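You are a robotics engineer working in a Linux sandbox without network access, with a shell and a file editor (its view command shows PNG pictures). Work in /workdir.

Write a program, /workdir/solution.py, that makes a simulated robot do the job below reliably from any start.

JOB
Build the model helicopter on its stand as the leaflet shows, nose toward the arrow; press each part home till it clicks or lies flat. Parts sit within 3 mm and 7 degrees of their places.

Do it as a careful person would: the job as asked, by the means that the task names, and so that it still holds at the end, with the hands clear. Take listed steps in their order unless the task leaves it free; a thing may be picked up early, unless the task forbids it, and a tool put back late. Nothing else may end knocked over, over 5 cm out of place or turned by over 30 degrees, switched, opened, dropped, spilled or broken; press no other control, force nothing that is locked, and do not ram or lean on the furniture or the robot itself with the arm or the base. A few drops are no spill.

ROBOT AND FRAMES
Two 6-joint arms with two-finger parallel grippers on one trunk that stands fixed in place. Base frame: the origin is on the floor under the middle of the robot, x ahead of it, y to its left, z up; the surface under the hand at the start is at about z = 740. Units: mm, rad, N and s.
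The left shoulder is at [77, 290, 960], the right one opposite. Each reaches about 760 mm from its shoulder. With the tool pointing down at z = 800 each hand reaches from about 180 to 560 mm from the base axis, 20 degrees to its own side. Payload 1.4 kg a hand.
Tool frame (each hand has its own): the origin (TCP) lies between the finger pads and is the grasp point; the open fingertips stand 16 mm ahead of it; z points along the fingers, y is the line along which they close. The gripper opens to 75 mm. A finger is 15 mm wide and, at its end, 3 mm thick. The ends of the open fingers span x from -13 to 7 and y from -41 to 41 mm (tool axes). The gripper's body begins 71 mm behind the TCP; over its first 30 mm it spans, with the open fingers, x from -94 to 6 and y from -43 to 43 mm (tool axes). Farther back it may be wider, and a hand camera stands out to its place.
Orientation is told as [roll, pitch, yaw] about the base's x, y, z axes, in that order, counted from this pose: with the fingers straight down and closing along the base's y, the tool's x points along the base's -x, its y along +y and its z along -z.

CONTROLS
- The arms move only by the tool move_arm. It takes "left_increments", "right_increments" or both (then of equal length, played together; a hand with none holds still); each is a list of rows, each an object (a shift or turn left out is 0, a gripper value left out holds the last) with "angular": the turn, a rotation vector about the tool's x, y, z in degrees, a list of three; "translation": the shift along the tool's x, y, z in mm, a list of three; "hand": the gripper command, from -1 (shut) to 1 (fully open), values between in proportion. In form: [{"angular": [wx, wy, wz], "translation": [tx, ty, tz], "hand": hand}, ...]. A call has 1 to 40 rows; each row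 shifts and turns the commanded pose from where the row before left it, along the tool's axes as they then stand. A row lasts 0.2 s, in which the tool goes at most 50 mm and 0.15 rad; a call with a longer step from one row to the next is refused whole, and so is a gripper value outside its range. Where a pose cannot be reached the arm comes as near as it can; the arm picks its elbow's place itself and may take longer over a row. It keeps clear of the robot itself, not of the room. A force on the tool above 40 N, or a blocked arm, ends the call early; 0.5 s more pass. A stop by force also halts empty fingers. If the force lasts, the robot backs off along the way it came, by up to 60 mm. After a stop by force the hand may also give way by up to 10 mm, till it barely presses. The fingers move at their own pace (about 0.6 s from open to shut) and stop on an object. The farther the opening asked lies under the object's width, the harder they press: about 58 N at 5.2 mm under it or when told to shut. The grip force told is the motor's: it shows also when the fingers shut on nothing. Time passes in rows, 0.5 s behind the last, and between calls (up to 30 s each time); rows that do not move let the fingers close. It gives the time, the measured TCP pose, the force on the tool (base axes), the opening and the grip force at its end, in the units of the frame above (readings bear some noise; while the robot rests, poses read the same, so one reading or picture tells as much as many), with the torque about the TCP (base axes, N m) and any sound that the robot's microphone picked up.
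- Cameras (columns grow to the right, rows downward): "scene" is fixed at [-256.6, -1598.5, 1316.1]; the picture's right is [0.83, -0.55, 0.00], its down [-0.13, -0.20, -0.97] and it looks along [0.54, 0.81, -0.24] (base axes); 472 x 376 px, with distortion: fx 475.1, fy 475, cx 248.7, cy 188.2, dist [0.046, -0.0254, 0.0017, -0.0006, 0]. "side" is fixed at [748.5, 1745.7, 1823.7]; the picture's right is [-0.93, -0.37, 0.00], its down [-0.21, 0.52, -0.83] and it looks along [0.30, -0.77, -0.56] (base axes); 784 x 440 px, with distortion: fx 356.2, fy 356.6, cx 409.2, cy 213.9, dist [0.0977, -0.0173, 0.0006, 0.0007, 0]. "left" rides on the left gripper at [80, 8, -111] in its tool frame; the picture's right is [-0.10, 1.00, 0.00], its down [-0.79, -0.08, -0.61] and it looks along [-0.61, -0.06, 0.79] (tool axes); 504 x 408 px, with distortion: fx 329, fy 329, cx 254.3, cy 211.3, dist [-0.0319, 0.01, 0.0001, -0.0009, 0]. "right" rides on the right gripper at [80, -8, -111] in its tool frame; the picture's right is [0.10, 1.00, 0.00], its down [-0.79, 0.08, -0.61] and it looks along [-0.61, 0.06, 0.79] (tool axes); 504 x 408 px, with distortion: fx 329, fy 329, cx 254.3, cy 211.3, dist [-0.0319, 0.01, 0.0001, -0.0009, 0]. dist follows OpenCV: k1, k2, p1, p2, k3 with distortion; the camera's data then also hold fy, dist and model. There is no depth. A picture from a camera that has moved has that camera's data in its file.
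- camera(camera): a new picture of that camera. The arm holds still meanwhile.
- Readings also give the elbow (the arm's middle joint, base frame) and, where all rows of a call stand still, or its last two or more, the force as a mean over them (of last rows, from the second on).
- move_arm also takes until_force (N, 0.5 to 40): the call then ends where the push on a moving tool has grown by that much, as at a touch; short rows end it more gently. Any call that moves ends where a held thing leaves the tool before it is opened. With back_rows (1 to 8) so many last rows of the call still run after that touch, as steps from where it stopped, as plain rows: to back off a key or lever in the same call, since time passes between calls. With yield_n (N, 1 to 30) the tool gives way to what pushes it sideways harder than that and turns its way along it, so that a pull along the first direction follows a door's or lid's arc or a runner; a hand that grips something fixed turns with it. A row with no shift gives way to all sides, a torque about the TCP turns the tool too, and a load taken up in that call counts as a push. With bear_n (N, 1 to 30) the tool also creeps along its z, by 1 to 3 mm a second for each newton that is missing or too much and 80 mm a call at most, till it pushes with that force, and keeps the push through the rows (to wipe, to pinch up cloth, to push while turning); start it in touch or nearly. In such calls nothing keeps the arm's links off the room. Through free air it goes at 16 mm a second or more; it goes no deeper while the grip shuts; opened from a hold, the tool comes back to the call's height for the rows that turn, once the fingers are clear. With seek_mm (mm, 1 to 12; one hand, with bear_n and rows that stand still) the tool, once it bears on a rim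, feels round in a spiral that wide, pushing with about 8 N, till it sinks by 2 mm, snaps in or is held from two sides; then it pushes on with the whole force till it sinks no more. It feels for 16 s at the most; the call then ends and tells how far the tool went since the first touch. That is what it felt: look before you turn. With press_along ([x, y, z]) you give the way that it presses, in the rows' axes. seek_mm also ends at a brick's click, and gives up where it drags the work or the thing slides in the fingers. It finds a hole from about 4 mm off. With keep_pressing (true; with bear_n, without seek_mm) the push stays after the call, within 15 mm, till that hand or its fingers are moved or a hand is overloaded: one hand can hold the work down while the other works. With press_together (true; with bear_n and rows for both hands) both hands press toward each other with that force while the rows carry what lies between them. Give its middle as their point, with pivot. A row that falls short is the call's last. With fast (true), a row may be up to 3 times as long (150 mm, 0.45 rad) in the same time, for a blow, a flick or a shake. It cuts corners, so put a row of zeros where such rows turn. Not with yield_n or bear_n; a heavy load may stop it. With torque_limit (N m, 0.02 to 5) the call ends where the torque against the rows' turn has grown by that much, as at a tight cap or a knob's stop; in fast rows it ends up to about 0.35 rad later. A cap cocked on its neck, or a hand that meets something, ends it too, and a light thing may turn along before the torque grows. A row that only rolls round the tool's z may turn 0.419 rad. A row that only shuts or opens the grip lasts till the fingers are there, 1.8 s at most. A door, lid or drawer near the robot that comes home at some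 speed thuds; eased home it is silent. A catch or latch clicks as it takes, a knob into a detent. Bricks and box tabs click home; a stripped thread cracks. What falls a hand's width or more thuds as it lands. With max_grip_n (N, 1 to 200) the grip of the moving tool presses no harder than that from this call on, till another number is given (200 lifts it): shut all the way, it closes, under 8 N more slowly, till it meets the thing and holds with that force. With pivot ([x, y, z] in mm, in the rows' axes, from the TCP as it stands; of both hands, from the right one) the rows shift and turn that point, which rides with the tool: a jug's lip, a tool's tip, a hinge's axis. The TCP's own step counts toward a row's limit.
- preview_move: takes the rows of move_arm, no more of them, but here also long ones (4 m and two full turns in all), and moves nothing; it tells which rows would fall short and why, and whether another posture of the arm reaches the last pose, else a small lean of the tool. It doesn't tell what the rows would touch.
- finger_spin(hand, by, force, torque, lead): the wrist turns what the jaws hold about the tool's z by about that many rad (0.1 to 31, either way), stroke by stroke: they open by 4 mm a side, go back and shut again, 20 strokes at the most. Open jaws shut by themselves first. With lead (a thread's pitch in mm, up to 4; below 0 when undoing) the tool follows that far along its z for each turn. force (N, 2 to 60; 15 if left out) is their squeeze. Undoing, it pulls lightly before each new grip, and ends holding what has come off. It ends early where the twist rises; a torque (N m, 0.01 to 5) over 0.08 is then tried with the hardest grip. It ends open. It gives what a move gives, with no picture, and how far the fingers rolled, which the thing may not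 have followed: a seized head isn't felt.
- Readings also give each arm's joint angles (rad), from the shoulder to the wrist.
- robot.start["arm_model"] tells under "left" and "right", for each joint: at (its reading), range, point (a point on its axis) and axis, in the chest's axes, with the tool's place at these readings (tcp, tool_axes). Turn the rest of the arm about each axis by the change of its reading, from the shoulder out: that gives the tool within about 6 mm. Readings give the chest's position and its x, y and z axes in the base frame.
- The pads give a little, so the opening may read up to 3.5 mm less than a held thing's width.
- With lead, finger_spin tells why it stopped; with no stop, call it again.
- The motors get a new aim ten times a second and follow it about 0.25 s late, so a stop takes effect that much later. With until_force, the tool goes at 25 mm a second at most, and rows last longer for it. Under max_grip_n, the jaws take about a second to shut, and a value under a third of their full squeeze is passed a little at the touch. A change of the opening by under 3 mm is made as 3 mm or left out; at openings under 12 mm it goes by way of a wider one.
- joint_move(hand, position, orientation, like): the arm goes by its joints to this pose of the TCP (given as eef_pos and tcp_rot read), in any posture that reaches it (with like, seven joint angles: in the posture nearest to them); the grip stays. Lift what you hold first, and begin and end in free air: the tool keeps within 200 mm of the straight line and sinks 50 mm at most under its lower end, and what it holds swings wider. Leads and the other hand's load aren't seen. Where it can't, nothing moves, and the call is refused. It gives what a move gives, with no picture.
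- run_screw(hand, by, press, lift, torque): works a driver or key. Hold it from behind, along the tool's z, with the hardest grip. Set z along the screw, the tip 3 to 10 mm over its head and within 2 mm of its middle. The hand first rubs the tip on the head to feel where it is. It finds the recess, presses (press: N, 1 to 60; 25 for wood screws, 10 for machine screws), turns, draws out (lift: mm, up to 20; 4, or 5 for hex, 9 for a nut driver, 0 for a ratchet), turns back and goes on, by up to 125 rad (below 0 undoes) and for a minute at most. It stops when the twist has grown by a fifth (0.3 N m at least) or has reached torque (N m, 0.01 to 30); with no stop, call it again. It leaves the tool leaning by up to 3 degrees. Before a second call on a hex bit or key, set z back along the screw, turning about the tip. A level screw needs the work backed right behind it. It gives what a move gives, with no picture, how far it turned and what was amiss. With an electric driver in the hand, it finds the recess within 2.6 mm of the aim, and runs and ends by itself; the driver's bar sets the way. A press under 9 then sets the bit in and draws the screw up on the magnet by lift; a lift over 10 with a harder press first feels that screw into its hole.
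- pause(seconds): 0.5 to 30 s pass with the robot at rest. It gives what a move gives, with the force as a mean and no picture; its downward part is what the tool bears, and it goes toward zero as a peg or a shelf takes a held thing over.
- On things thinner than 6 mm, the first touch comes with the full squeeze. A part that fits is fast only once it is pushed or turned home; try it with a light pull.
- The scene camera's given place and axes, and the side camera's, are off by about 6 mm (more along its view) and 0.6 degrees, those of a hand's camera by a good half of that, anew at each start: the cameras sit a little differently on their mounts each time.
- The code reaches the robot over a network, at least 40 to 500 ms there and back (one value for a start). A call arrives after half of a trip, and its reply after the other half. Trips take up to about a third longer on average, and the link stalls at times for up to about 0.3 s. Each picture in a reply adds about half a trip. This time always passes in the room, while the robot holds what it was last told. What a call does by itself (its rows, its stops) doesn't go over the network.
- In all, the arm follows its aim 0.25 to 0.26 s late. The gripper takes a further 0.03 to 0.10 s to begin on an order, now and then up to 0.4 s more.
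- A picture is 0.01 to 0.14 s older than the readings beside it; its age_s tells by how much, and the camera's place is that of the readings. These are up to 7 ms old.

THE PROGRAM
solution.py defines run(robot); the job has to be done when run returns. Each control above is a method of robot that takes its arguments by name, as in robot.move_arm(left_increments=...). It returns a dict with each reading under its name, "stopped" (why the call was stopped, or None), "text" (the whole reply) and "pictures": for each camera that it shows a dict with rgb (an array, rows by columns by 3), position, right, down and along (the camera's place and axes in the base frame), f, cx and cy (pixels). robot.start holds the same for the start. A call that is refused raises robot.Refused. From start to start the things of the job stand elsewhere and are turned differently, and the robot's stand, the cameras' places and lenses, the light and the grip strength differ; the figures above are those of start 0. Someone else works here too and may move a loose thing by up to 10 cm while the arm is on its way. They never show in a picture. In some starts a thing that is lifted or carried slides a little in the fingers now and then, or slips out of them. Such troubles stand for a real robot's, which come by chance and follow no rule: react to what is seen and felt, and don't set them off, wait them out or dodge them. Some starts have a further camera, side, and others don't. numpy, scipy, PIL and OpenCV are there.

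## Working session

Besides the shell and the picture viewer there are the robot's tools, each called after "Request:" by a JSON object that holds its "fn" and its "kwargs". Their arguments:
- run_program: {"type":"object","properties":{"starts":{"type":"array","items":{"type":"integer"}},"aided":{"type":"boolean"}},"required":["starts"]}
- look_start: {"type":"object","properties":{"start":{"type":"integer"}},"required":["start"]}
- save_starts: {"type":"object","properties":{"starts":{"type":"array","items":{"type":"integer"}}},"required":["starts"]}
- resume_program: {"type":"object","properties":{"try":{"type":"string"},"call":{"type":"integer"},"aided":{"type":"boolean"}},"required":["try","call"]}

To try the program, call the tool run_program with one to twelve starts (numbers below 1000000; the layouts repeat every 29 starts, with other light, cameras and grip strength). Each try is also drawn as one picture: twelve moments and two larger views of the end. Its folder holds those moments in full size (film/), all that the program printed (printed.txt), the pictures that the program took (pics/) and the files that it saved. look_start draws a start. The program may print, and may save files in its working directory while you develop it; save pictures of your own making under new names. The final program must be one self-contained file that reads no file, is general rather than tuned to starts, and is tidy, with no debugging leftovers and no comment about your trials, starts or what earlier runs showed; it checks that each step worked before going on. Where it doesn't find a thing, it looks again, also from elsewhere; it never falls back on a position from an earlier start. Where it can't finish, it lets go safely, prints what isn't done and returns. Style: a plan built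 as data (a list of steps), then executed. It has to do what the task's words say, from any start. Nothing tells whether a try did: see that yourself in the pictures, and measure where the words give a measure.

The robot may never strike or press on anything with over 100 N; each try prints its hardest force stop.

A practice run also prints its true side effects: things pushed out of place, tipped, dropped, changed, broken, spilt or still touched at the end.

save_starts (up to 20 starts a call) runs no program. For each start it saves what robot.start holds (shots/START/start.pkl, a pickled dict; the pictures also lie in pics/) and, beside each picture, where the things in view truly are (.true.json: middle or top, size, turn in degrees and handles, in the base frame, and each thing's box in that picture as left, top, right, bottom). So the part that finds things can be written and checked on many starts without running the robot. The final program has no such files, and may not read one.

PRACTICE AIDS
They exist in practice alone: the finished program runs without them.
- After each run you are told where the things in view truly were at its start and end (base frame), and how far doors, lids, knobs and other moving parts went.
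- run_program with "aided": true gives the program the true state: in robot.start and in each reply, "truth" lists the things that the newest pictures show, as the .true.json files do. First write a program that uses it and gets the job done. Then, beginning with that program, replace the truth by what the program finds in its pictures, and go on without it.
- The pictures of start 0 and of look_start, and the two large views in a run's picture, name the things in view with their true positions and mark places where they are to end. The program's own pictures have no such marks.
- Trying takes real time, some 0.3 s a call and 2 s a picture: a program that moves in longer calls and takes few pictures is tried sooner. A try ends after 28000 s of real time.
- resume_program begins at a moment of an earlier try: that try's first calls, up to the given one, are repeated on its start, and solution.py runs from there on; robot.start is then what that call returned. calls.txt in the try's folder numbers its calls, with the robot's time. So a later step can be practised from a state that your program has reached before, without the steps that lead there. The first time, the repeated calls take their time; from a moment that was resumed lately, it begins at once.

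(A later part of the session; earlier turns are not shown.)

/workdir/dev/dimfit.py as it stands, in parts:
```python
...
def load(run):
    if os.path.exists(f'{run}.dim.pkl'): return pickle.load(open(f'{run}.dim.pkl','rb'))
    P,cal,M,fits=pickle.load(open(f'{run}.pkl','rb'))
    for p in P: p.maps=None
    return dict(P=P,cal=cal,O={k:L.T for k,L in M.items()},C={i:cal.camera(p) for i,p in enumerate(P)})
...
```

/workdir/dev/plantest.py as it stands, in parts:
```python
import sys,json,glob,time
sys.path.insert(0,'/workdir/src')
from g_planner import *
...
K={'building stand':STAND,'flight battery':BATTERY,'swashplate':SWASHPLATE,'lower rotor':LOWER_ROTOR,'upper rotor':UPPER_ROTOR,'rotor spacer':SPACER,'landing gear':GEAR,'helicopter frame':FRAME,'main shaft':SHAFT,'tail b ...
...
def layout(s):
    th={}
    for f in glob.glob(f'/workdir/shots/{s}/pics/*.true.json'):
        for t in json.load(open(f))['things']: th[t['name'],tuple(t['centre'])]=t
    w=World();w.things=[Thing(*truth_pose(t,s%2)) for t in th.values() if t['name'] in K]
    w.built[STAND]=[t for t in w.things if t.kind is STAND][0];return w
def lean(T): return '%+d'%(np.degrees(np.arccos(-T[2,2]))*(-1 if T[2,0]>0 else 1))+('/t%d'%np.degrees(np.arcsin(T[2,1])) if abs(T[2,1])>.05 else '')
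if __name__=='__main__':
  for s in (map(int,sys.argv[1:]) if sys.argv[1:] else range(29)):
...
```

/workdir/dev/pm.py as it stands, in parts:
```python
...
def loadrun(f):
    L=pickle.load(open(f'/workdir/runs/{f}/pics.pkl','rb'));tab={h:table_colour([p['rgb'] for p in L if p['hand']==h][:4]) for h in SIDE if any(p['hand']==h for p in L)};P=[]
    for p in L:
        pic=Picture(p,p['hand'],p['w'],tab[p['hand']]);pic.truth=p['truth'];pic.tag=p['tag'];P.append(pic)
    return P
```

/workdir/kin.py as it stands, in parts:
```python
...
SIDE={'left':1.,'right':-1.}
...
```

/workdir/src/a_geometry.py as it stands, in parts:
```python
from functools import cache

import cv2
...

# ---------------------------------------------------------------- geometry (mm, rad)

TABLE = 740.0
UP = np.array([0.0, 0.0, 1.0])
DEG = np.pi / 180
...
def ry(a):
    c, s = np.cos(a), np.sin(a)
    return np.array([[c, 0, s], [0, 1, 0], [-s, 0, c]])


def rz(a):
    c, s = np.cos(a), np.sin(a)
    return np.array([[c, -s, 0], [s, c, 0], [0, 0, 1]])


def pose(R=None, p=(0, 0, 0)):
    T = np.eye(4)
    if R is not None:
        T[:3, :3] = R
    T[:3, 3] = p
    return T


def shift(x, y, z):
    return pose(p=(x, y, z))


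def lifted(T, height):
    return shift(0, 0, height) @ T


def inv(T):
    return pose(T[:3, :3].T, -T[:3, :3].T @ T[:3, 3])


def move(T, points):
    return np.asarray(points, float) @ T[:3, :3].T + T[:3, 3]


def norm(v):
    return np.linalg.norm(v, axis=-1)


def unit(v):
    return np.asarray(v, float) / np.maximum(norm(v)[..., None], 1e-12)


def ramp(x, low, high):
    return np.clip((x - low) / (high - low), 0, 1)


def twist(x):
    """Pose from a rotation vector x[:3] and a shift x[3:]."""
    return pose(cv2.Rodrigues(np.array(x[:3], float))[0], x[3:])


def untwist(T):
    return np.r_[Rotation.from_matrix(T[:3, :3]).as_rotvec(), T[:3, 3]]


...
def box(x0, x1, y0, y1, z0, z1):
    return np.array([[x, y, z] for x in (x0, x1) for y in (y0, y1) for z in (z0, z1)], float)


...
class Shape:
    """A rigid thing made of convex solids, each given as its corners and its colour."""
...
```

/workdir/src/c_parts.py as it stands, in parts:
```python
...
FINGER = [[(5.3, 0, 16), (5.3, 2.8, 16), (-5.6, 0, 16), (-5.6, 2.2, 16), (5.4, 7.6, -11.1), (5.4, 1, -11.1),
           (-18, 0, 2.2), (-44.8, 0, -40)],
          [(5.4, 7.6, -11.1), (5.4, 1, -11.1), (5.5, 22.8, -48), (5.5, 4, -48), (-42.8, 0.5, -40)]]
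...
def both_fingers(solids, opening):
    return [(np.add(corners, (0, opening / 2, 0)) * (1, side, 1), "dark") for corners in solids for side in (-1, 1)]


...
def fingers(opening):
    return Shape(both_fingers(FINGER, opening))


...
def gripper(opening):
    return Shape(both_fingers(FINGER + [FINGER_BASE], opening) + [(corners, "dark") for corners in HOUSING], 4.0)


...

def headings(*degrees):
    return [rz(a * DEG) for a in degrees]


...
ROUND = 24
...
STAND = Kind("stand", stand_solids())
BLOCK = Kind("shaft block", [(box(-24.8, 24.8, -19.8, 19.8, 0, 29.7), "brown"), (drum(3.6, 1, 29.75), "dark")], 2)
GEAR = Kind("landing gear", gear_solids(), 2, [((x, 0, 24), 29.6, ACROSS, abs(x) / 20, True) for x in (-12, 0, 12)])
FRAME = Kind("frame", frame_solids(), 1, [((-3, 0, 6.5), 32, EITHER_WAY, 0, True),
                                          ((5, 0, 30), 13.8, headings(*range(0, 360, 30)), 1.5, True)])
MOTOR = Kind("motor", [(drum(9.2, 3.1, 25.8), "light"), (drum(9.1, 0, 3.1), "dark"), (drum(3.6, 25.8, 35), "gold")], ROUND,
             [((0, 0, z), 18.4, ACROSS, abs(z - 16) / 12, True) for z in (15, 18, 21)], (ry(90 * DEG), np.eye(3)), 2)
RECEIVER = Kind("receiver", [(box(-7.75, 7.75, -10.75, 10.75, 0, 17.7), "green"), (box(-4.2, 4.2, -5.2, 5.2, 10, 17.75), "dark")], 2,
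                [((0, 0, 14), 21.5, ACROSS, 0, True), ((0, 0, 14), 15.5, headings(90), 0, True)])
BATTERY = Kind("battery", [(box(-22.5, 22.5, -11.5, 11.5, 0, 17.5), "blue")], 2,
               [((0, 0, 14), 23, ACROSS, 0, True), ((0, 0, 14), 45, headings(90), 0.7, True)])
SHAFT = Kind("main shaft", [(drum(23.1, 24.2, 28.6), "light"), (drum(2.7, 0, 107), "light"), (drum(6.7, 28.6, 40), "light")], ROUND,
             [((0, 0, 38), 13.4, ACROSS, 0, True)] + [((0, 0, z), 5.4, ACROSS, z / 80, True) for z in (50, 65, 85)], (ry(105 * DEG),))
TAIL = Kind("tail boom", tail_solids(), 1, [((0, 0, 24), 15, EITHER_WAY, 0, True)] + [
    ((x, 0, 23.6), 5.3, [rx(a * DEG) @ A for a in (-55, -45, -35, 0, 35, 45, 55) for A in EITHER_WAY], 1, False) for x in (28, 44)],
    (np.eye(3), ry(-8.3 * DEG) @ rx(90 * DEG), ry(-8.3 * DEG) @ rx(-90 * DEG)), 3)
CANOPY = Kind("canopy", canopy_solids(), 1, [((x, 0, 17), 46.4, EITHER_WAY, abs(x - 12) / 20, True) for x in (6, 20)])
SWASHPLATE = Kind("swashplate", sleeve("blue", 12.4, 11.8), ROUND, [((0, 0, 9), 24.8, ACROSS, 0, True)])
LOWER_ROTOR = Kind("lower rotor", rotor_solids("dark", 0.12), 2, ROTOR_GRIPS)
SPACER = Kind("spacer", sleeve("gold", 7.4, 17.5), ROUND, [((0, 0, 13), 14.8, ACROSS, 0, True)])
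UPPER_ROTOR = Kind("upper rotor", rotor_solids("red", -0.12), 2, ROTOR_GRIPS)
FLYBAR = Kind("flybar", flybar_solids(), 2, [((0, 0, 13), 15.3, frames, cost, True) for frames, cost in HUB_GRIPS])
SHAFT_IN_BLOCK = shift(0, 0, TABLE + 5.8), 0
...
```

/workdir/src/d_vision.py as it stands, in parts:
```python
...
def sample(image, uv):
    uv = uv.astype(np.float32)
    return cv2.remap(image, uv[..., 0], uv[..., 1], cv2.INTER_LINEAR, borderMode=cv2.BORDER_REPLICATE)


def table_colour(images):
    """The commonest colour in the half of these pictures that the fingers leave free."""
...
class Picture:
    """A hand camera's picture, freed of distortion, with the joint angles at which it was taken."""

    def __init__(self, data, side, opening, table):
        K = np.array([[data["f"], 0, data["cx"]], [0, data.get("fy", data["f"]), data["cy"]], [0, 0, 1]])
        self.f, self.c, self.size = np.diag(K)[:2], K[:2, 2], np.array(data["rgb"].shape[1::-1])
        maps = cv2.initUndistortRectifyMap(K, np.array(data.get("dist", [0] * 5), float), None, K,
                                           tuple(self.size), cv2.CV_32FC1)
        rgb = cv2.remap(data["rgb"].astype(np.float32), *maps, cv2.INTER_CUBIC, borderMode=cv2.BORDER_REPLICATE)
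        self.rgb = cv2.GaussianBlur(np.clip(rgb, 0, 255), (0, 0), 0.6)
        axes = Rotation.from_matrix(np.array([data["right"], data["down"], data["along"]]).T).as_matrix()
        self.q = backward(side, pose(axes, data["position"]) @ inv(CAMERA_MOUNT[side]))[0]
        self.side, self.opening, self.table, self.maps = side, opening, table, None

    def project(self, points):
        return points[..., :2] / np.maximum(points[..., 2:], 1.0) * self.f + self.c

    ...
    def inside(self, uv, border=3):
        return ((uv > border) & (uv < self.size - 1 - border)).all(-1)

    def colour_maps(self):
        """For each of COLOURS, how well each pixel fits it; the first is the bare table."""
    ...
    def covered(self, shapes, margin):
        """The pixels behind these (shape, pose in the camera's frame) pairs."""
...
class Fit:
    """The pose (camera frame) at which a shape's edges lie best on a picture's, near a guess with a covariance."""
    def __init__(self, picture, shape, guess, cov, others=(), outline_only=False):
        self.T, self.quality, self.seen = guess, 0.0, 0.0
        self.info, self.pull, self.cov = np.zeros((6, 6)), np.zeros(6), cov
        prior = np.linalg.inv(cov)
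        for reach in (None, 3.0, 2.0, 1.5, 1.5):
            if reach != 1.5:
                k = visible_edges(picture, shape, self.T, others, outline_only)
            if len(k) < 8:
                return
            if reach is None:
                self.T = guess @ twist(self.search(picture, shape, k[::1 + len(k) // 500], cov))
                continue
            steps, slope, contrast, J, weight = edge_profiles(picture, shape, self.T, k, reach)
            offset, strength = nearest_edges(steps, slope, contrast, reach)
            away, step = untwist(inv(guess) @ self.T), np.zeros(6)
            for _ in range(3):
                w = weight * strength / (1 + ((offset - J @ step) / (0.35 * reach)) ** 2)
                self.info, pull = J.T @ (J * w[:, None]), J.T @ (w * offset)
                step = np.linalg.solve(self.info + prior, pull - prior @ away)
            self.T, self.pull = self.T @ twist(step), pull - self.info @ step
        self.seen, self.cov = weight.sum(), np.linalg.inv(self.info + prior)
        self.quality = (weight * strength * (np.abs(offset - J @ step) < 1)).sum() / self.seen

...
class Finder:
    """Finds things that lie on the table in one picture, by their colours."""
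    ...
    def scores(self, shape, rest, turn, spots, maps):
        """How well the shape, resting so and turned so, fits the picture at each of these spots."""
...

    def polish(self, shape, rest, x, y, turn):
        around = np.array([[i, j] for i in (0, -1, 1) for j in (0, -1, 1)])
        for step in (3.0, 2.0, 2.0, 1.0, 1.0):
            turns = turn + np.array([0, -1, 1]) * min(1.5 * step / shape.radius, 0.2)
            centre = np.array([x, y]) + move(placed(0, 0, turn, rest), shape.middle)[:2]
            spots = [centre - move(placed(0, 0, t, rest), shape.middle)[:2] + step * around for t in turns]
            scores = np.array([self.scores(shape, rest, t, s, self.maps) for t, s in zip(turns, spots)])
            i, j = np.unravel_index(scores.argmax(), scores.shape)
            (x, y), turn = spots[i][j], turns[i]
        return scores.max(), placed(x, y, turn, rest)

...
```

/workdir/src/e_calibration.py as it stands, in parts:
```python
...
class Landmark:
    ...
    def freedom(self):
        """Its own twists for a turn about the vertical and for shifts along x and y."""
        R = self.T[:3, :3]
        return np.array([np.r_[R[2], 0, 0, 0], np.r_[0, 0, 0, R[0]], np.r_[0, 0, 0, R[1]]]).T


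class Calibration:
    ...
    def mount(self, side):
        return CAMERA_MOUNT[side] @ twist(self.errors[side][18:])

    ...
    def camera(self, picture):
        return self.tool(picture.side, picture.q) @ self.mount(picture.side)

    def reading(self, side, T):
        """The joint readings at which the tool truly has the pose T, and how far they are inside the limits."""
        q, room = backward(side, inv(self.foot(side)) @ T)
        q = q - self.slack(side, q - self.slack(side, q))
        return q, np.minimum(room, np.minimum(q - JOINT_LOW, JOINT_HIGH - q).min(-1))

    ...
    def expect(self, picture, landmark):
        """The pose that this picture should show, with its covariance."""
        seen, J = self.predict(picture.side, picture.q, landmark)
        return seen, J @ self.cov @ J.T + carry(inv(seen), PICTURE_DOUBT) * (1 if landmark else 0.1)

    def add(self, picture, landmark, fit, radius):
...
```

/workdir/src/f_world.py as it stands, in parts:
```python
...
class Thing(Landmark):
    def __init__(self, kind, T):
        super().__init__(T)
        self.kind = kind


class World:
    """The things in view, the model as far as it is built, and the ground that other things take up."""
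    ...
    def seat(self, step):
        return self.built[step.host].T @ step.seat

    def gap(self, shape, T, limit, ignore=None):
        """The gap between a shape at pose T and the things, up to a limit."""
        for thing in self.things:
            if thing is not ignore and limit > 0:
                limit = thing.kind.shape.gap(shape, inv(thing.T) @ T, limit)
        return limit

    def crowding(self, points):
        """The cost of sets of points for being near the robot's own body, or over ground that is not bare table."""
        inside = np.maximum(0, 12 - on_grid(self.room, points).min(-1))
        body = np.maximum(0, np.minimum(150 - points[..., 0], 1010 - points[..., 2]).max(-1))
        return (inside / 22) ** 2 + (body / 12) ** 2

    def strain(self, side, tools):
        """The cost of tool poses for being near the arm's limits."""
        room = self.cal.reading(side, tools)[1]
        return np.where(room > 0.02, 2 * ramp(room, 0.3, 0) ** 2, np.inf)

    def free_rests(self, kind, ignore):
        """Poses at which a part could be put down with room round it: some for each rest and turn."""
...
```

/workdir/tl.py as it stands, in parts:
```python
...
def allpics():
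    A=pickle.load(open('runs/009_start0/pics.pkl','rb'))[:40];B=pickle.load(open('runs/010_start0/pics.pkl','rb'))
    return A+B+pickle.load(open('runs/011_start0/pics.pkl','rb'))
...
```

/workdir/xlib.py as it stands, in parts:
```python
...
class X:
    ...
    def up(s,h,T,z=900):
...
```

View /workdir/v/a.png

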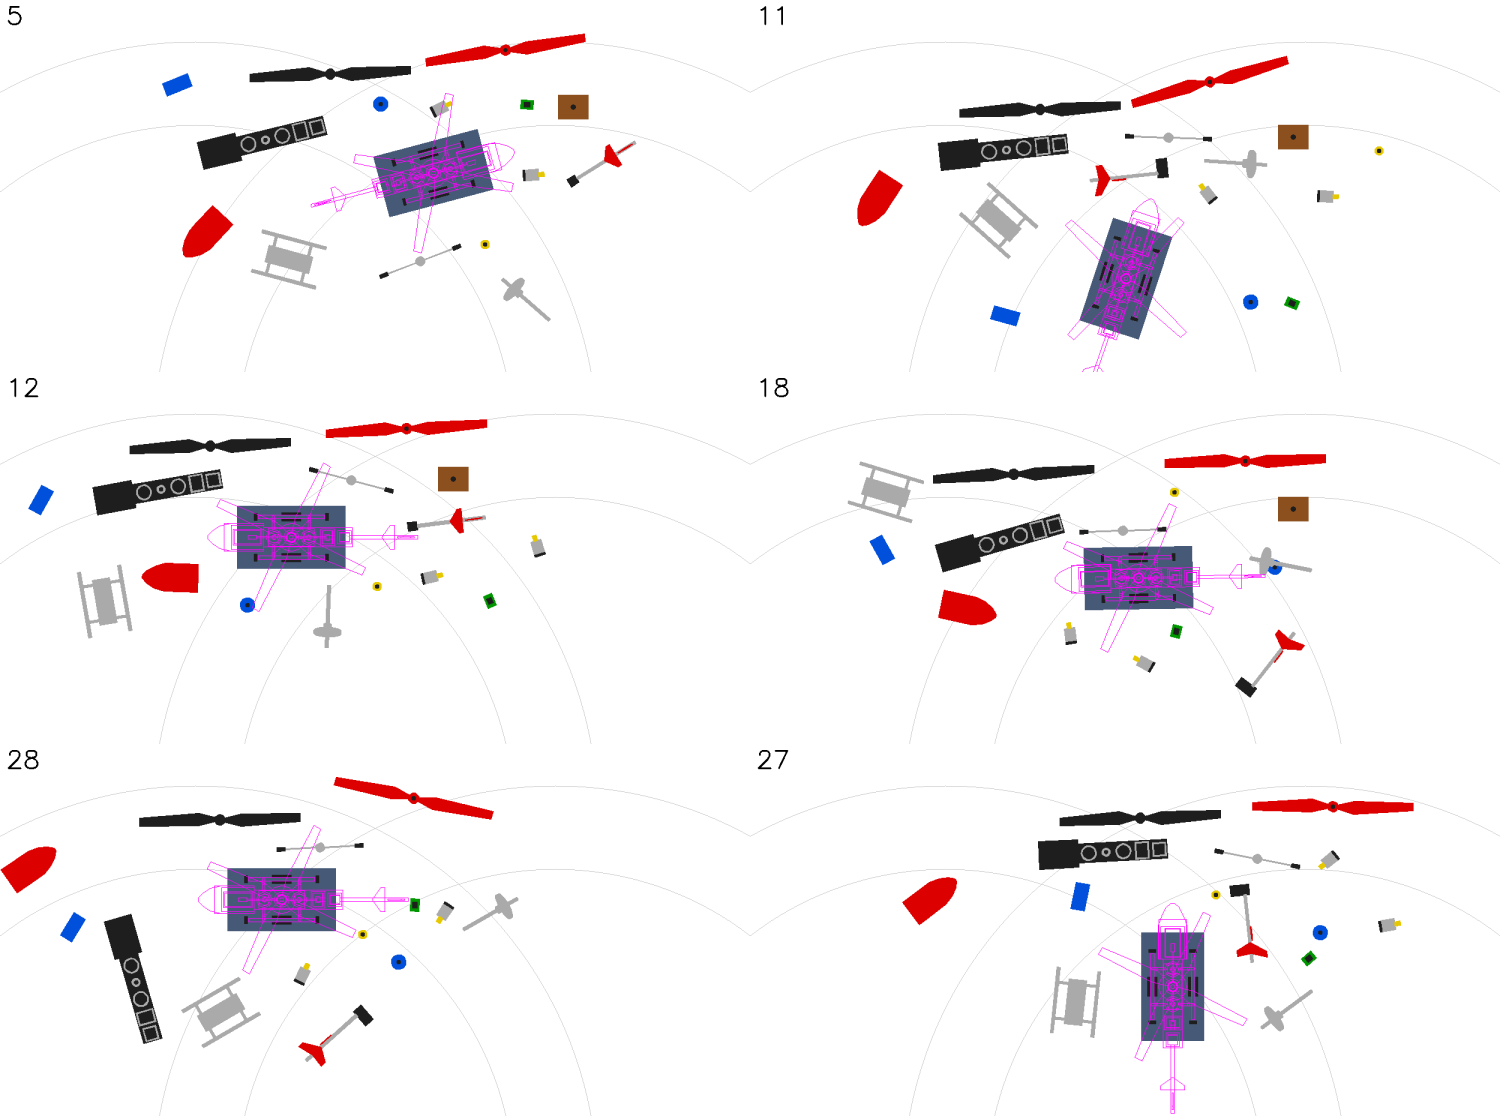

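```bash
cd /workdir; cat > src/g_planner.py <<'E'
from f_world import *
# ---------------------------------------------------------------- planning

MOVE_COST = 4.0
TAKE_MARGIN, LEAVE_MARGIN = 11, 7
HOVER = 30.0
HULL = np.vstack([corners for corners, _ in both_fingers(FINGER + [FINGER_BASE], 0.01)] + HOUSING)
HULL_SLIDE = np.sign(HULL[:, 1]) * (HULL[:, 2] > -73) * (np.abs(HULL[:, 1]) < 40) / 2
HULL_ROOM = 1.5 + 5 * ramp(HULL[:, 2], 0, -60)


def hull_points(tools, openings):
    """The gripper's corners in the base frame, for any number of poses and openings."""
    points = HULL + np.multiply.outer(np.multiply.outer(openings, HULL_SLIDE), (0, 1, 0))
    return points @ np.swapaxes(tools[..., :3, :3], -1, -2) + tools[..., None, :3, 3]


def tightness(gap):
    return 0.25 * (5 - gap) ** 2 if gap > 1.2 else np.inf


class Station:
    """A pose at which a part is taken or left, with what each hand, grip and turn of the part costs there."""

    def __init__(self, planner, world, T, rise=HOVER, seat=False, skews=(0,)):
        self.planner, self.world, self.T, self.rise, self.seat, self.checked = planner, world, T, rise, seat, set()
        grips, parts = planner.grips, T @ planner.kind.turns
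        down, tilt = (np.einsum("sj,gj->gs", parts[:, 2, :3], grips[:, :3, axis]) for axis in (2, 1))
        g, turn = np.nonzero((down < -0.15) & (np.abs(tilt) * planner.widths[:, None] < 8) & (planner.fits | (not seat))[:, None])
        g, turn, skew = np.tile(g, len(skews)), np.tile(turn, len(skews)), np.repeat(skews, len(g))
        tools = parts[turn] @ grips[g]
        middles = tools[:, :3, 3] + 8 * tools[:, :3, 2]
        tools[:, :3, :3] = Rotation.from_rotvec(np.outer(skew, UP)).as_matrix() @ tools[:, :3, :3]
        tools[:, :3, 3] = middles - 8 * tools[:, :3, 2]
        openings = (planner.widths[g] + 16 * np.abs(np.sin(skew))) / np.cos(skew) + (LEAVE_MARGIN if seat else TAKE_MARGIN)
        points = hull_points(tools, openings)
        low = (points[..., 2] - TABLE - HULL_ROOM).min(1)
        keep = np.flatnonzero(low > 0)
        self.grip, self.turn, self.skew, self.tools, self.openings = (a[keep] for a in (g, turn, skew, tools, openings.clip(0, 75)))
        lean, tilt = np.arccos(-self.tools[:, 2, 2].clip(-1, 1)), np.arcsin(self.tools[:, 2, 1])
        cost = (lean / (0.65 if seat else 1.0)) ** 2 + (tilt * planner.widths[self.grip] / 5) ** 2
        cost += (self.skew / 0.3) ** 2 + 1.5 * (self.skew != 0) + 0.5 * ramp(low[keep], 2, 0) + world.crowding(points[keep])
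        self.cost = np.array([cost + world.strain(side, self.tools, lifted(self.tools, rise)) for side in SIDE])
        self.gather()

    def gather(self):
        self.best = np.full((len(SIDE), len(self.planner.grips)), np.inf)
        for best, cost in zip(self.best, self.cost):
            np.minimum.at(best, self.grip, cost)

    def confirm(self, k):
        """Adds the cost of near misses to a choice; tells whether that had been done before."""
        if k in self.checked:
            return True
        planner, tool, g = self.planner, self.tools[k], self.grip[k]
        shape = gripper(round(self.openings[k]))
        if planner.grip_is_free(g):
            gap = planner.kind.shape.gap(shape, inv(self.T @ planner.kind.turns[self.turn[k]]) @ tool, 3.5) + 1.5
            for height in np.arange(0, self.rise + 1, 10):
                gap = self.world.gap(shape, lifted(tool, height), gap, planner.part)
            self.cost[:, k] += tightness(gap)
        else:
            self.cost[:, self.grip == g] = np.inf
        self.checked.add(k)
        self.gather()
        return False


class Pick:
    """One hand's cheapest use of a grip at a station."""

    def __init__(self, station, hand, grip):
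        planner, k = station.planner, np.where(station.grip == grip, station.cost[hand], np.inf).argmin()
        self.station, self.index, self.side = station, k, list(SIDE)[hand]
        self.tool, self.opening, self.skew = station.tools[k], station.openings[k], station.skew[k]
        self.part = station.T @ planner.kind.turns[station.turn[k]]
        self.grip, self.width, self.fits = planner.grips[grip], planner.widths[grip], planner.fits[grip]


class Swing:
    """A pull with shut fingers on the blade of a rotor that lies too far off, which turns it toward the robot."""

    def __init__(self, world, part, end, angle):
        hub, along = part.T[:3, 3] * (1, 1, 0), end * part.T[:3, 0]
        behind = np.cross(UP, along)
        behind *= np.sign(behind[0])
        turn = -angle * np.sign(np.cross(along, behind)[2])
        self.after = shift(*hub) @ pose(rz(turn)) @ shift(*-hub) @ part.T
        facing = np.arctan2(behind[1], behind[0])
        tools, pulls = [], []
        for radius, aside, lean, roll in product((75, 100, 120), (-25, 0, 25), range(15, 46, 5), (-105, -80, -40, 0, 40, 80, 105)):
            R = rz(facing + aside * DEG) @ ry(-lean * DEG) @ rz(roll * DEG) @ FINGERS_DOWN
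            tip = hub + radius * along + (17 + lean / 5) * behind
            tools.append(pose(R, tip - 16 * R[:, 2] + UP * (TABLE + 3 + 5.6 * abs(R[2, 0]) + 2.8 * abs(R[2, 1]))))
            pulls.append(hub + rz(turn) @ (radius * along + 12 * behind) - tip)
        tools = np.array(tools)
        ends = tools + np.pad(np.array(pulls)[..., None], ((0, 0), (0, 1), (3, 0)))
        points = hull_points(tools, 0.0)
        base = MOVE_COST + np.arccos(-tools[:, 2, 2]) ** 2 * 3 + world.crowding(points)
        base += np.where((points[..., 2] - TABLE > HULL_ROOM).all(1), 0, np.inf)
        base += 3 * sum(world.gap(part.kind.shape, shift(*hub) @ pose(rz(a)) @ shift(*-hub) @ part.T, 2, part) < 2
                        for a in np.linspace(0, turn, 9)[1:])
        costs = np.array([base + world.strain(side, tools, lifted(tools, HOVER), ends) for side in SIDE])
        self.cost = np.inf
        for hand, k in zip(*np.unravel_index(costs.argsort(axis=None), costs.shape)):
            if costs[hand, k] >= self.cost:
                break
            gap = part.kind.shape.gap(gripper(0), inv(part.T) @ tools[k], 5)
            for share in np.linspace(0, 1, 10):
                gap = world.gap(gripper(0), tools[k] + share * (ends[k] - tools[k]), gap, part)
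            if costs[hand, k] + tightness(gap) < self.cost:
                self.cost, self.side, self.tool, self.end = costs[hand, k] + tightness(gap), list(SIDE)[hand], tools[k], ends[k]


class Planner:
    """Finds the cheapest way of a part to its seat: straight there, or by way of one or two rests on the table.

    If other steps come first, the part has to be put down where it can be taken again after them.
    """

    def __init__(self, world, step, part=None, held=None, first=()):
        self.world, self.kind, self.part, self.held, self.first, self.free = world, step.kind, part, held, first, {}
        grips = self.kind.grips + ([(held.grip, held.width, 0, held.fits)] if held else [])
        self.grips, self.widths, self.costs, self.fits = (np.array(column) for column in zip(*grips))
        later = world.after(first, part)
        self.goal, self.rests = Station(self, later, later.seat(step), step.entry + 6, seat=True), []

    def grip_is_free(self, g):
        if g not in self.free:
            shut = gripper(round(self.widths[g]) + 2)
            self.free[g] = g == len(self.kind.grips) or self.kind.shape.gap(shut, self.grips[g], 1) > 0
        return self.free[g]

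    def cheapest(self, start):
        """The cost and the picks, taking and leaving in turn, that are cheapest by what is known so far."""
        first = start.best if start else np.full_like(self.goal.best, np.inf)
        if self.held:
            first[list(SIDE).index(self.held.side), -1] = 0
        onward, layers = [self.goal.best + self.costs + MOVE_COST], []
        table = np.array([station.best for station in self.rests])
        for _ in range(2 if self.rests else 0):
            layers.append(table + (table + onward[-1]).min((1, 2), keepdims=True))
            onward.append(layers[-1].min(0) + self.costs + MOVE_COST)
        totals = first + np.array(onward)
        totals[0] += np.inf if self.first else 0
        level, hand, grip = np.unravel_index(totals.argmin(), totals.shape)
        if np.isinf(totals.min()):
            return np.inf, []
        picks = [Pick(start, hand, grip)] if start else []
        for i in reversed(range(level)):
            station = self.rests[layers[i][:, hand, grip].argmin()]
            picks.append(Pick(station, hand, grip))
            hand, grip = np.unravel_index((station.best + onward[i]).argmin(), station.best.shape)
            picks.append(Pick(station, hand, grip))
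        return totals.min(), picks + [Pick(self.goal, hand, grip)]

    def search(self, T=None):
        start = None
        if self.part:
            squares_up = self.kind.shape.radius < 69 and (self.kind.folds < ROUND or T[2, 2] < 0.9)
            start = Station(self, self.world, T, skews=np.array([0, -18, 18, -33, 33] if squares_up else [0]) * DEG)
            if np.isinf(start.best.min()):
                return np.inf, []
        while True:
            cost, picks = self.cheapest(start)
            if all([pick.station.confirm(pick.index) for pick in picks]):
                if self.rests or cost < 2 * MOVE_COST + 1:
                    return cost, picks
                crowded = self.world.after(PLAN[self.world.done:self.world.done + len(self.first)], self.part, keep=True)
                self.rests = [Station(self, crowded, rest) for rest in crowded.free_rests(self.kind, self.part)]
                if not self.rests:
                    return cost, picks

    def solve(self):
        """The least cost and its moves: picks, after a swing if that helps."""
        cost, moves = self.search(self.part and self.part.T)
        if self.part and self.kind.shape.radius > 70 and self.kind.folds == 2 and cost > 3.5 * MOVE_COST:
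            for end, angle in product((-1, 1), (45 * DEG, 65 * DEG, 85 * DEG)):
                swing = Swing(self.world, self.part, end, angle)
                if swing.cost + MOVE_COST < cost:
                    onward, picks = self.search(swing.after)
                    if swing.cost + onward < cost:
                        cost, moves = swing.cost + onward, [swing] + picks
        return cost, moves
E
python - <<'E'
s=open('src/a_geometry.py').read()
s=s.replace("from functools import cache\n","from copy import copy\nfrom functools import cache\nfrom itertools import product\n",1)
open('src/a_geometry.py','w').write(s)
s=open('src/g_planner.py').read()
s=s.replace("PLAN[self.world.done:self.world.done + len(self.first)]","self.first")
open('src/g_planner.py','w').write(s)
s=open('src/f_world.py').read()
s=s.replace('''    def __init__(self, kind, T):
        super().__init__(T)
        self.kind = kind
''','''    def __init__(self, kind, T, seated=False):
        super().__init__(T)
        self.kind, self.seated, self.later = kind, seated, None
''')
s=s.replace('''    def gap(self, shape''','''    def loose(self, kind):
        return [thing for thing in self.things if thing.kind is kind and not thing.seated]

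    def build(self, step):
        self.built[step.kind] = Thing(step.kind, self.seat(step), seated=True)
        self.things.append(self.built[step.kind])

    def after(self, steps, spare=None, keep=False):
        """The world as it will be after these steps, or (keep) with their parts also where they lie now."""
        later = copy(self)
        later.things, later.built = list(self.things), dict(self.built)
        for step in steps:
            for used in [thing for thing in later.loose(step.kind) if thing is not spare and not keep][:1]:
                later.things.remove(used)
            later.build(step)
        return later

    def gap(self, shape''')
s=s.replace('''    def strain(self, side, tools):
        """The cost of tool poses for being near the arm's limits."""
        room = self.cal.reading(side, tools)[1]
''','''    def strain(self, side, *tools):
        """The cost of tool poses for being near the arm's limits, the worst of the sets given."""
        room = self.cal.reading(side, np.array(tools))[1].min(0)
''')
open('src/f_world.py','w').write(s)
s=open('dev/plantest.py').read()
s=s[:s.index("if __name__")]+'''def desc(p): return ' '.join('SW:'+a.side[0]+lean(a.tool)+'@%d'%norm((a.end-a.tool)[:3,3]) if isinstance(a,Swing) else a.side[0]+lean(a.tool)+('s%d'%(a.skew/DEG) if a.skew else '')+('b' if not a.fits else '') for a in p)
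def do(w,part,moves):
    w.things.remove(part);T=moves[0].after if isinstance(moves[0],Swing) else moves[1].station.T
    w.things.append(Thing(part.kind,T))
if __name__=='__main__':
  for s in (map(int,sys.argv[1:]) if sys.argv[1:] else range(29)):
    w=layout(s);out=[];t0=time.time()
    for i,st in enumerate(PLAN):
        for j in range(i+1,len(PLAN)):
            for part in w.loose(PLAN[j].kind)*2:
                part=([t for t in w.loose(PLAN[j].kind) if t is part]+[None])[0] if part.kind is MOTOR else w.loose(PLAN[j].kind)[0]
                if part is None or (j==2 and part.kind is MOTOR) or (i==2 and j==3 and 0): continue
                if part.later is None: part.later=Planner(w.after(PLAN[i:j],part),PLAN[j],part).solve()[0]
                if part.later>15 and getattr(part,'asked',-1)!=i:
                    part.asked=i
                    now,moves=Planner(w,PLAN[j],part,first=PLAN[i:j]).solve()
                    if now<part.later-1.5 and (now<17 or j==i+1 or now<Planner(w.after(PLAN[i:i+1],part),PLAN[j],part,first=PLAN[i+1:j]).solve()[0]-.3):
                        out.append('[%d:%s %.0f<%.0f %s]'%(i,part.kind.name[:5],now,part.later,desc(moves)));do(w,part,moves)
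        c=w.loose(st.kind)
        if c:
            (cost,p),part=min(((Planner(w,st,x).solve(),x) for x in c),key=lambda a:a[0][0])
            if cost>(12 if st.kind not in(MOTOR,SHAFT,TAIL) else 16): out.append('%s %.0f(%s)'%(st.kind.name[:5],cost,desc(p)))
            w.things.remove(part)
        else: out.append(st.kind.name[:5]+'?')
        w.build(st)
    print(s,'%ds'%(time.time()-t0),'; '.join(out),flush=True)
'''
open('dev/plantest.py','w').write(s)
E
export OMP_NUM_THREADS=1 OPENBLAS_NUM_THREADS=1; (timeout 560 python dev/plantest.py 5 11 12 18 > /tmp/p1.txt 2>&1 &  timeout 560 python dev/plantest.py 28 27 10 6 > /tmp/p2.txt 2>&1; wait); cat /tmp/p1.txt /tmp/p2.txt
```

```text
5 19s [1:motor 19<inf r+40s33 r+40 l-40 l+50]; [1:upper 18<23 SW:r+45/t-44@147 r+45 r+45 r+19 r+19]; lower 14(SW:l+35/t34@112 l+45 l+45)
11 18s [0:tail  12<inf r+44/t-44b r-45/t45b r+0 r+0]; upper 13(SW:r+35/t34@112 r+35 r+35)
12 25s [0:flyba 12<inf r+45 r+45 l-14 l-14]; [1:upper 22<inf SW:l+45/t-44@174 r+45b r+45b l-4 l-4]; lower 12(SW:l-29/t-28@68 l+35 l+35); upper 15(r+35b r+35b l-4 l-4)
18 23s [0:flyba 10<inf l+25 l+25 r+14 r+14]
28 42s [0:flyba 11<inf l+40 l+40 l+25 l+25]; canop 15(l+45s33 l+45 l+0 l+0); lower 12(SW:l-29/t-28@68 l+35 l+35); upper 21(SW:r-35/t33@69 r+40b r+40b l+25 l+25)
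27 40s lower 19(SW:l+40/t39@141 l+40b l+40b r+4 r+4); upper 13(SW:r+35/t34@112 r+40 r+40)
10 13s 
6 23s lower 13(SW:l-29/t-28@102 l+40 l+40); upper 15(SW:r+35/t-34@88 r+45 r+45)
```

```bash
cd /workdir; export OMP_NUM_THREADS=1 OPENBLAS_NUM_THREADS=1; cp -r src /tmp/src_bg; sed 's#/workdir/src#/tmp/src_bg#' dev/plantest.py > /tmp/plantest_bg.py; (nohup python /tmp/plantest_bg.py 0 1 2 3 4 7 8 9 13 14 15 16 17 19 20 21 22 23 24 25 26 > /tmp/p1.txt 2>&1 &) 
cat > src/h_sight.py <<'E'
from g_planner import *
# ---------------------------------------------------------------- seeing the things

GOOD_FIT = 0.4


@cache
def hand_outline(opening):
    housing = box(-100, 8, -48 - opening / 2, 48 + opening / 2, -80, -44)
    return Shape(both_fingers(FINGER, opening) + [(housing, "dark")], 99)


def fuse(A, cov_a, B, cov_b):
    """The pose and covariance from two independent estimates."""
    gain = cov_a @ np.linalg.inv(cov_a + cov_b)
    return A @ twist(gain @ untwist(inv(A) @ B)), cov_a - gain @ cov_a


def on_table(thing, turn, travel):
    """Covariance for a thing that may have turned and slid on the table."""
    return thing.freedom() @ np.diag([turn * DEG, travel, travel]) ** 2 @ thing.freedom().T


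class Sight:
    """Finds and measures the world's things in pictures."""

    def __init__(self, world):
        self.world, self.cal = world, world.cal

    def hand(self, picture):
        return hand_outline(round(picture.opening)), inv(self.cal.mount(picture.side))

    def screens(self, picture, shape, T, ignore=None):
        """What may stand between the camera and a shape at pose T: the hand, its load and other things."""
        view, middle = inv(self.cal.camera(picture)), move(T, shape.middle)
        found = [(*self.hand(picture), 0.7)]
        others = [(thing.kind.shape, view @ thing.T) for thing in self.world.things if thing is not ignore]
        if picture.held and picture.held is not ignore:
            others.append((picture.held.kind.shape, found[0][1] @ inv(picture.held.grip)))
        for other, place in others:
            there = move(place, other.middle)
            if norm(unit(there) - unit(middle)) < other.radius / norm(there) + shape.radius / norm(middle) + 0.05:
                found.append((other, place, 0.0))
        return found

    def hidden(self, picture):
        """The pixels that the hand and the known things take up."""
        shape, T = self.hand(picture)
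        view = inv(self.cal.camera(picture))
        mask = picture.covered([(fingers(round(picture.opening)), T)], 3)
        mask |= picture.covered([(thing.kind.shape, view @ thing.T) for thing in self.world.things], 3)
        mask[int(picture.project(move(T, [5, 0, -46]))[1]):] = True
        return mask

    def learn_mount(self, picture):
        """Places the camera on its hand by the outline of the empty fingers."""
        T, cov = self.cal.expect(picture, None)
        housing = Shape(hand_outline(round(picture.opening)).pieces[-1:], 99)
        fit = Fit(picture, fingers(round(picture.opening, 1)), T, cov, [(housing, T, 0)], outline_only=True)
        if fit.quality > 0.5:
            self.cal.add(picture, None, fit, 200)
            self.cal.solve()

    def fit(self, picture, thing, doubt):
        T, cov = self.cal.expect(picture, thing)
        return Fit(picture, thing.kind.shape, T, cov + doubt, self.screens(picture, thing.kind.shape, T, thing))

    def measure(self, picture, thing, doubt=0):
        """Refines a resting thing's place and the calibration; tells whether the thing is where it was thought."""
        fit = self.fit(picture, thing, doubt + (0 if thing.column else on_table(thing, 3, 2)))
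        record("measure", picture, thing.kind, fit)  # DEV
        if fit.quality < GOOD_FIT or fit.seen < 12:
            return False
        self.cal.add(picture, thing, fit, thing.kind.shape.radius)
        self.cal.solve()
        return True

    def judge(self, kind, T, finders):
        """A guess refined in the pictures that show it best, and how well all pictures bear it out."""
        thing, qualities = Thing(kind, T), []
        views = sorted(((finder.shown(kind.shape, T) / norm(finder.camera[:3, 3] - T[:3, 3]), i)
                        for i, finder in enumerate(finders)), reverse=True)
        finders = [finders[i] for share, i in views if share > 0.55 * views[0][0]]
        for finder, doubt in zip(finders, (on_table(thing, 400 / kind.shape.radius, 3), on_table(thing, 2, 1))):
            fit = self.fit(finder.picture, thing, doubt)
            seen = untwist(inv(thing.T) @ finder.camera @ fit.T)
            thing.T = thing.T @ twist(thing.freedom() @ thing.freedom().T @ seen)
            qualities.append(fit.quality)
        if not finders:
            return 0.0, thing, []
        colour = np.mean([finder.agreement(kind.shape, thing.T) for finder in finders])
        record("judge", finders[0].picture, kind, thing.T[:3, 3], colour, qualities)  # DEV
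        return colour * np.mean(qualities) * (1 - 0.1 / len(finders)), thing, [finder.picture for finder in finders]

    def find(self, kind, pictures, near=None, within=np.inf):
        """Looks for one more thing of a kind in these pictures, and adds it to the world if it is there."""
        finders = [Finder(picture, self.cal.camera(picture), self.hidden(picture)) for picture in pictures]
        rests = kind.rests + [SHAFT_IN_BLOCK] * (kind is SHAFT)
        guesses = sorted((guess for finder in finders for guess in finder.find(kind.shape, rests, near, within)),
                         key=lambda guess: -guess[0])
        distinct = []
        for score, T in guesses:
            if score > max(0.3, guesses[0][0] - 0.3) and not any(kind.alike(T, other) for other in distinct):
                distinct.append(T)
        judged = [self.judge(kind, T, finders) for T in distinct[:7]]
        score, thing, views = max(judged, key=lambda j: j[0], default=(0, None, None))
        log("find", kind.name, [round(j[0], 2) for j in judged], thing and thing.T[:3, 3])  # DEV
        if score < 0.25:
            return None
        self.world.things.append(thing)
        for picture in views[:2]:
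            self.measure(picture, thing)
        return thing

    def map_ground(self, pictures):
        """Marks the ground that no picture shows as bare table or as one of the known things."""
        bare = GRID[..., 0] < 230
        cells = np.dstack([GRID, np.full(GRID.shape[:2], TABLE)])
        for picture in pictures:
            view = inv(self.cal.camera(picture))
            known = picture.covered([(thing.kind.shape, view @ thing.T) for thing in self.world.things], 4)
            free = np.maximum(picture.colour_maps()[0], known) * (known | ~self.hidden(picture))
            seen = move(view, cells)
            uv = picture.project(seen)
            bare |= (sample(cv2.medianBlur(free.astype(np.float32), 5), uv) > 0.4) & picture.inside(uv) & (seen[..., 2] > 0)
        bare = ~ndimage.binary_opening(~ndimage.binary_opening(bare, iterations=2, border_value=1), iterations=3, border_value=1)
        self.world.room = CELL * (ndimage.distance_transform_edt(bare) - ndimage.distance_transform_edt(~bare))
E
python - <<'E'
s=open('src/d_vision.py').read()
s=s.replace("def __init__(self, data, side, opening, table):","def __init__(self, data, side, opening, table, held=None):")
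s=s.replace("self.side, self.opening, self.table, self.maps = side, opening, table, None","self.side, self.opening, self.table, self.held, self.maps = side, opening, table, held, None")
s=s.replace('''    def polish(self''','''    def shown(self, shape, T):
        """The share of a shape at pose T that the picture shows."""
        X = move(self.view @ T, shape.probes)
        u, v = np.clip(self.picture.project(X) + 0.5, 0, self.picture.size - 1).astype(int).T
        share = (self.known[v, u] & (X[:, 2] > 30)).mean()
        return share * ramp(share, 0.3, 0.8)

    def agreement(self, shape, T):
        around = np.array(list(product((0, -1.5, 1.5), repeat=2)))
        return self.scores(shape, shift(-T[0, 3], -T[1, 3], 0) @ T, 0, T[:2, 3] + around, self.maps).max()

    def polish(self''')
open('src/d_vision.py','w').write(s)
s=open('src/c_parts.py').read()
s=s.replace('''

def headings''','''
    def nearest(self, T, other):
        """Of the poses that look the same as T, the one that is turned most like the other."""
        turn = inv(T) @ other
        angle = np.arctan2(turn[1, 0] - turn[0, 1], turn[0, 0] + turn[1, 1])
        pitch = 2 * np.pi / self.folds
        return T @ pose(rz(angle if self.folds == ROUND else pitch * np.round(angle / pitch)))

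    def offset(self, T, other):
        """The turn and the shift, in the frame of T, that bring a thing to the other pose."""
        return untwist(inv(T) @ self.nearest(other, T))

    def alike(self, T, other):
        offset = self.offset(T, other)
        return norm(offset[:3]) < 0.3 and norm(offset[3:]) < 9


def headings''',1)
open('src/c_parts.py','w').write(s)
s=open('src/a_geometry.py').read()
s=s.replace('''# ---------------------------------------------------------------- geometry''','''import pickle, time  # DEV
np.set_printoptions(precision=1, suppress=True, linewidth=220)  # DEV
EVENTS, CLOCK, QUIET = [], [0.0], [False]  # DEV
def log(*a):  # DEV
    if not QUIET[0]: print("%5.0f" % CLOCK[0], *[round(float(x), 2) if isinstance(x, (float, np.floating)) else x for x in a], flush=True)  # DEV
def record(tag, picture, kind=None, *a):  # DEV
    EVENTS.append((tag, getattr(picture, "number", None), kind and kind.name, [(x.T, x.quality, x.seen, x.guess) if hasattr(x, "quality") else x for x in a]))  # DEV
# ---------------------------------------------------------------- geometry''')
open('src/a_geometry.py','w').write(s)
s=open('src/d_vision.py').read()
s=s.replace('''        self.T, self.quality, self.seen = guess, 0.0, 0.0
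''','''        self.T, self.quality, self.seen = guess, 0.0, 0.0
        self.guess = guess  # DEV
''')
open('src/d_vision.py','w').write(s)
E
cat > dev/det3.py <<'E'
import sys;sys.path.insert(0,'/workdir/src')
from h_sight import *
from plantest import K
def loadrun(f):
    L=pickle.load(open(f'/workdir/runs/{f}/pics.pkl','rb'));tab={h:table_colour([p['rgb'] for p in L if p['hand']==h][:4]) for h in SIDE};P=[]
    for p in L:
        pic=Picture(p,p['hand'],p['w'],tab[p['hand']]);pic.truth=p['truth'];pic.tag=p['tag'];P.append(pic)
    return P
ims=[]
for run in sys.argv[1:]:
    P=loadrun(run);w=World();S=Sight(w);t=time.time()
    for p in P:
        if p.tag!='survey': S.learn_mount(p)
    st=S.find(STAND,[p for p in P if p.tag=='survey' and p.side=='left'][:2])
    for p in P:
        if p.tag=='stand': ok=S.measure(p,st);print('%.2f'%EVENTS[-1][3][0][1],end=' ')
    print(time.time()-t);V=[p for p in P if p.tag=='survey']
    TR={(t['name'],tuple(t['centre'])) for p in P for t in p.truth if t['name'] in K}
    for k in (FRAME,GEAR,CANOPY,UPPER_ROTOR,LOWER_ROTOR,SHAFT,BLOCK,TAIL,BATTERY,FLYBAR,MOTOR,MOTOR,RECEIVER,SWASHPLATE,SPACER):
        th=S.find(k,V)
        if th:
            d=min([norm(move(th.T,k.shape.middle)[:2]-c[:2]) for n,c in TR if K[n] is k]+[999])
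            if d>25: print('   WRONG',d)
    S.map_ground(V);print(time.time()-t)
    ims.append(np.clip(128+w.room*2,0,255).astype(np.uint8)[::-1,::-1]*(w.room>0)[::-1,::-1])
cv2.imwrite('/workdir/v/a.png',cv2.resize(np.vstack(ims),None,fx=2,fy=2))
E
cd dev; python det3.py 012_start0 012_start20
```

```text
    0 find stand [np.float64(0.65)] [466.8 -12.1 737.3]
0.86 0.87 0.87 0.86 0.91 0.90 0.65 0.63 0.75 0.77 0.89 0.89 1.0253288745880127
    0 find frame [np.float64(0.57), np.float64(0.24), np.float64(0.58), np.float64(0.23), np.float64(0.32), np.float64(0.16)] [529.1 211.8 740. ]
    0 find landing gear [np.float64(0.68), np.float64(0.08), np.float64(0.61), np.float64(0.09), np.float64(0.08)] [361.3 200.5 739.9]
    0 find canopy [np.float64(0.42), np.float64(0.25), np.float64(0.28), np.float64(0.26), np.float64(0.09), np.float64(0.09), np.float64(0.1)] [ 847.4 -469.7  740. ]
   WRONG 968.9414001658497
    0 find upper rotor [np.float64(0.47), np.float64(0.46), np.float64(0.5), np.float64(0.12), np.float64(0.28), np.float64(0.15), np.float64(0.11)] [ 654.3 -171.7  740. ]
    0 find lower rotor [np.float64(0.66), np.float64(0.65), np.float64(0.65), np.float64(0.47), np.float64(0.59), np.float64(0.41), np.float64(0.34)] [630.5 111.  740. ]
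    0 find main shaft [np.float64(0.48), np.float64(0.47), np.float64(0.07), np.float64(0.1), np.float64(0.08), np.float64(0.12), np.float64(0.06)] [ 606.5 -374.5  770.3]
    0 find shaft block [np.float64(0.71), np.float64(0.28), np.float64(0.28)] [ 570.2 -286.6  740. ]
    0 find tail boom [np.float64(0.55), np.float64(0.25), np.float64(0.14), np.float64(0.1), np.float64(0.15)] [ 454.2 -227.2  748.8]
    0 find battery [np.float64(0.78), np.float64(0.78), np.float64(0.21), np.float64(0.59)] [562.3 414.7 740. ]
    0 find flybar [np.float64(0.63), np.float64(0.08), np.float64(0.08), np.float64(0.06), np.float64(0.09), np.float64(0.1), np.float64(0.08)] [342.9 -22.2 740. ]
    0 find motor [np.float64(0.54), np.float64(0.52), np.float64(0.26), np.float64(0.52), np.float64(0.54), np.float64(0.18), np.float64(0.2)] [ 465.1 -376.8  749.2]
    0 find motor [np.float64(0.52), np.float64(0.3), np.float64(0.52), np.float64(0.27), np.float64(0.2), np.float64(0.07), np.float64(0.3)] [ 335.1 -286.5  749.2]
    0 find receiver [np.float64(0.61), np.float64(0.28), np.float64(0.61), np.float64(0.29)] [ 543.7 -160.5  740. ]
    0 find swashplate [np.float64(0.62)] [ 276.7 -207.3  740. ]
    0 find spacer [np.float64(0.51)] [567.3  26.5 740. ]
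54.85953950881958
    0 find stand [np.float64(0.47), np.float64(0.51)] [375.6 101.2 737.3]
0.83 0.73 0.79 0.79 0.71 0.84 0.63 0.78 0.86 0.88 0.87 0.84 1.0168609619140625
    0 find frame [np.float64(0.6), np.float64(0.25), np.float64(0.6), np.float64(0.26)] [599.9  52.8 740. ]
    0 find landing gear [np.float64(0.69), np.float64(0.22), np.float64(0.11), np.float64(0.18), np.float64(0.12), np.float64(0.32), np.float64(0.07)] [404.7 260.7 739.9]
    0 find canopy [np.float64(0.07), np.float64(0.05), np.float64(0.17), np.float64(0.1), np.float64(0.04), np.float64(0.04), np.float64(0.09)] [417.5 500.1 740. ]
    0 find upper rotor [np.float64(0.62), np.float64(0.62), np.float64(0.45), np.float64(0.28), np.float64(0.15), np.float64(0.12), np.float64(0.11)] [ 691.2 -105.8  740. ]
    0 find lower rotor [np.float64(0.7), np.float64(0.68), np.float64(0.67), np.float64(0.44), np.float64(0.57), np.float64(0.39), np.float64(0.37)] [682.5 245.8 740. ]
    0 find main shaft [np.float64(0.02), np.float64(0.11), np.float64(0.0), np.float64(0.0), np.float64(0.01), np.float64(0.15), np.float64(0.12)] [723.5 155.8 770.3]
    0 find shaft block [np.float64(0.22), np.float64(0.33), np.float64(0.1), np.float64(0.13), np.float64(0.11), np.float64(0.13), np.float64(0.1)] [ 724.3 -219.8  740. ]
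    0 find tail boom [np.float64(0.63), np.float64(0.15), np.float64(0.07)] [ 545.9 -187.4  740. ]
    0 find battery [np.float64(0.7), np.float64(0.18), np.float64(0.15), np.float64(0.08), np.float64(0.11), np.float64(0.31), np.float64(0.14)] [618.4 245.5 740. ]
    0 find flybar [np.float64(0.6), np.float64(0.06), np.float64(0.09), np.float64(0.09), np.float64(0.06), np.float64(0.07), np.float64(0.07)] [395.7 -80.2 740. ]
    0 find motor [np.float64(0.6), np.float64(0.51), np.float64(0.5), np.float64(0.19), np.float64(0.1), np.float64(0.12), np.float64(0.12)] [ 437.  -239.4  749.2]
    0 find motor [np.float64(0.51), np.float64(0.5), np.float64(0.18), np.float64(0.1), np.float64(0.12), np.float64(0.2), np.float64(0.07)] [522.5 -57.8 749.2]
    0 find receiver [np.float64(0.58), np.float64(0.61), np.float64(0.27), np.float64(0.24)] [ 525.6 -146.7  740. ]
    0 find swashplate [np.float64(0.65), np.float64(0.64)] [ 617.7 -361.3  740. ]
    0 find spacer [np.float64(0.59)] [663.7  23.2 740. ]
49.70003533363342
```

```bash
cd /workdir/dev; cat > /tmp/c.py <<'E'
import sys;sys.path.insert(0,'/workdir/dev');sys.path.insert(0,'/workdir/src');sys.path.insert(0,'/workdir')
from h_sight import *
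import tl
L=tl.allpics();ims=[]
print(L[0].keys())
for p in L:
    for t in p['truth']:
        if t['name']=='canopy' and 'box' in t:
            b=t['box'];s=max(b[2]-b[0],b[3]-b[1])
            if s>85 and b[0]>0 and b[1]>0 and b[2]<500 and b[3]<400:
                c=((b[0]+b[2])/2,(b[1]+b[3])/2);im=cv2.getRectSubPix(p['rgb'][:,:,::-1].copy(),(int(s*1.3),int(s*1.3)),c);ims.append(cv2.resize(im,(400,400),interpolation=cv2.INTER_CUBIC)[::-1,::-1])
ims=ims[:8]
while len(ims)%4: ims.append(ims[0]*0)
cv2.imwrite('/workdir/v/a.png',np.vstack([np.hstack(ims[i:i+4]) for i in range(0,len(ims),4)]))
E
cd /workdir; python /tmp/c.py; cat /tmp/p1.txt
```

```text
dict_keys(['position', 'right', 'down', 'along', 'f', 'cx', 'cy', 'fy', 'dist', 'model', 'age_s', 'rgb', 'hand', 'tag', 'q', 'T', 'w', 'truth', 'cmd', 'oq'])
0 5s 
1 6s space?
2 9s 
3 8s 
4 12s 
7 10s 
8 12s motor 17(r+40s-18 r+40 l+45 l-45)
9 6s 
13 10s lower 12(l+40 l+40 r+4 r+4)
14 8s Traceback (most recent call last):
  File "/tmp/c.py", line 14, in <module>
    cv2.imwrite('/workdir/v/a.png',np.vstack([np.hstack(ims[i:i+4]) for i in range(0,len(ims),4)]))
                                   ~~~~~~~~~^^^^^^^^^^^^^^^^^^^^^^^^^^^^^^^^^^^^^^^^^^^^^^^^^^^^^^
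    return _nx.concatenate(arrs, 0, dtype=dtype, casting=casting)
           ~~~~~~~~~~~~~~~^^^^^^^^^^^^^^^^^^^^^^^^^^^^^^^^^^^^^^^
ValueError: need at least one array to concatenate
```

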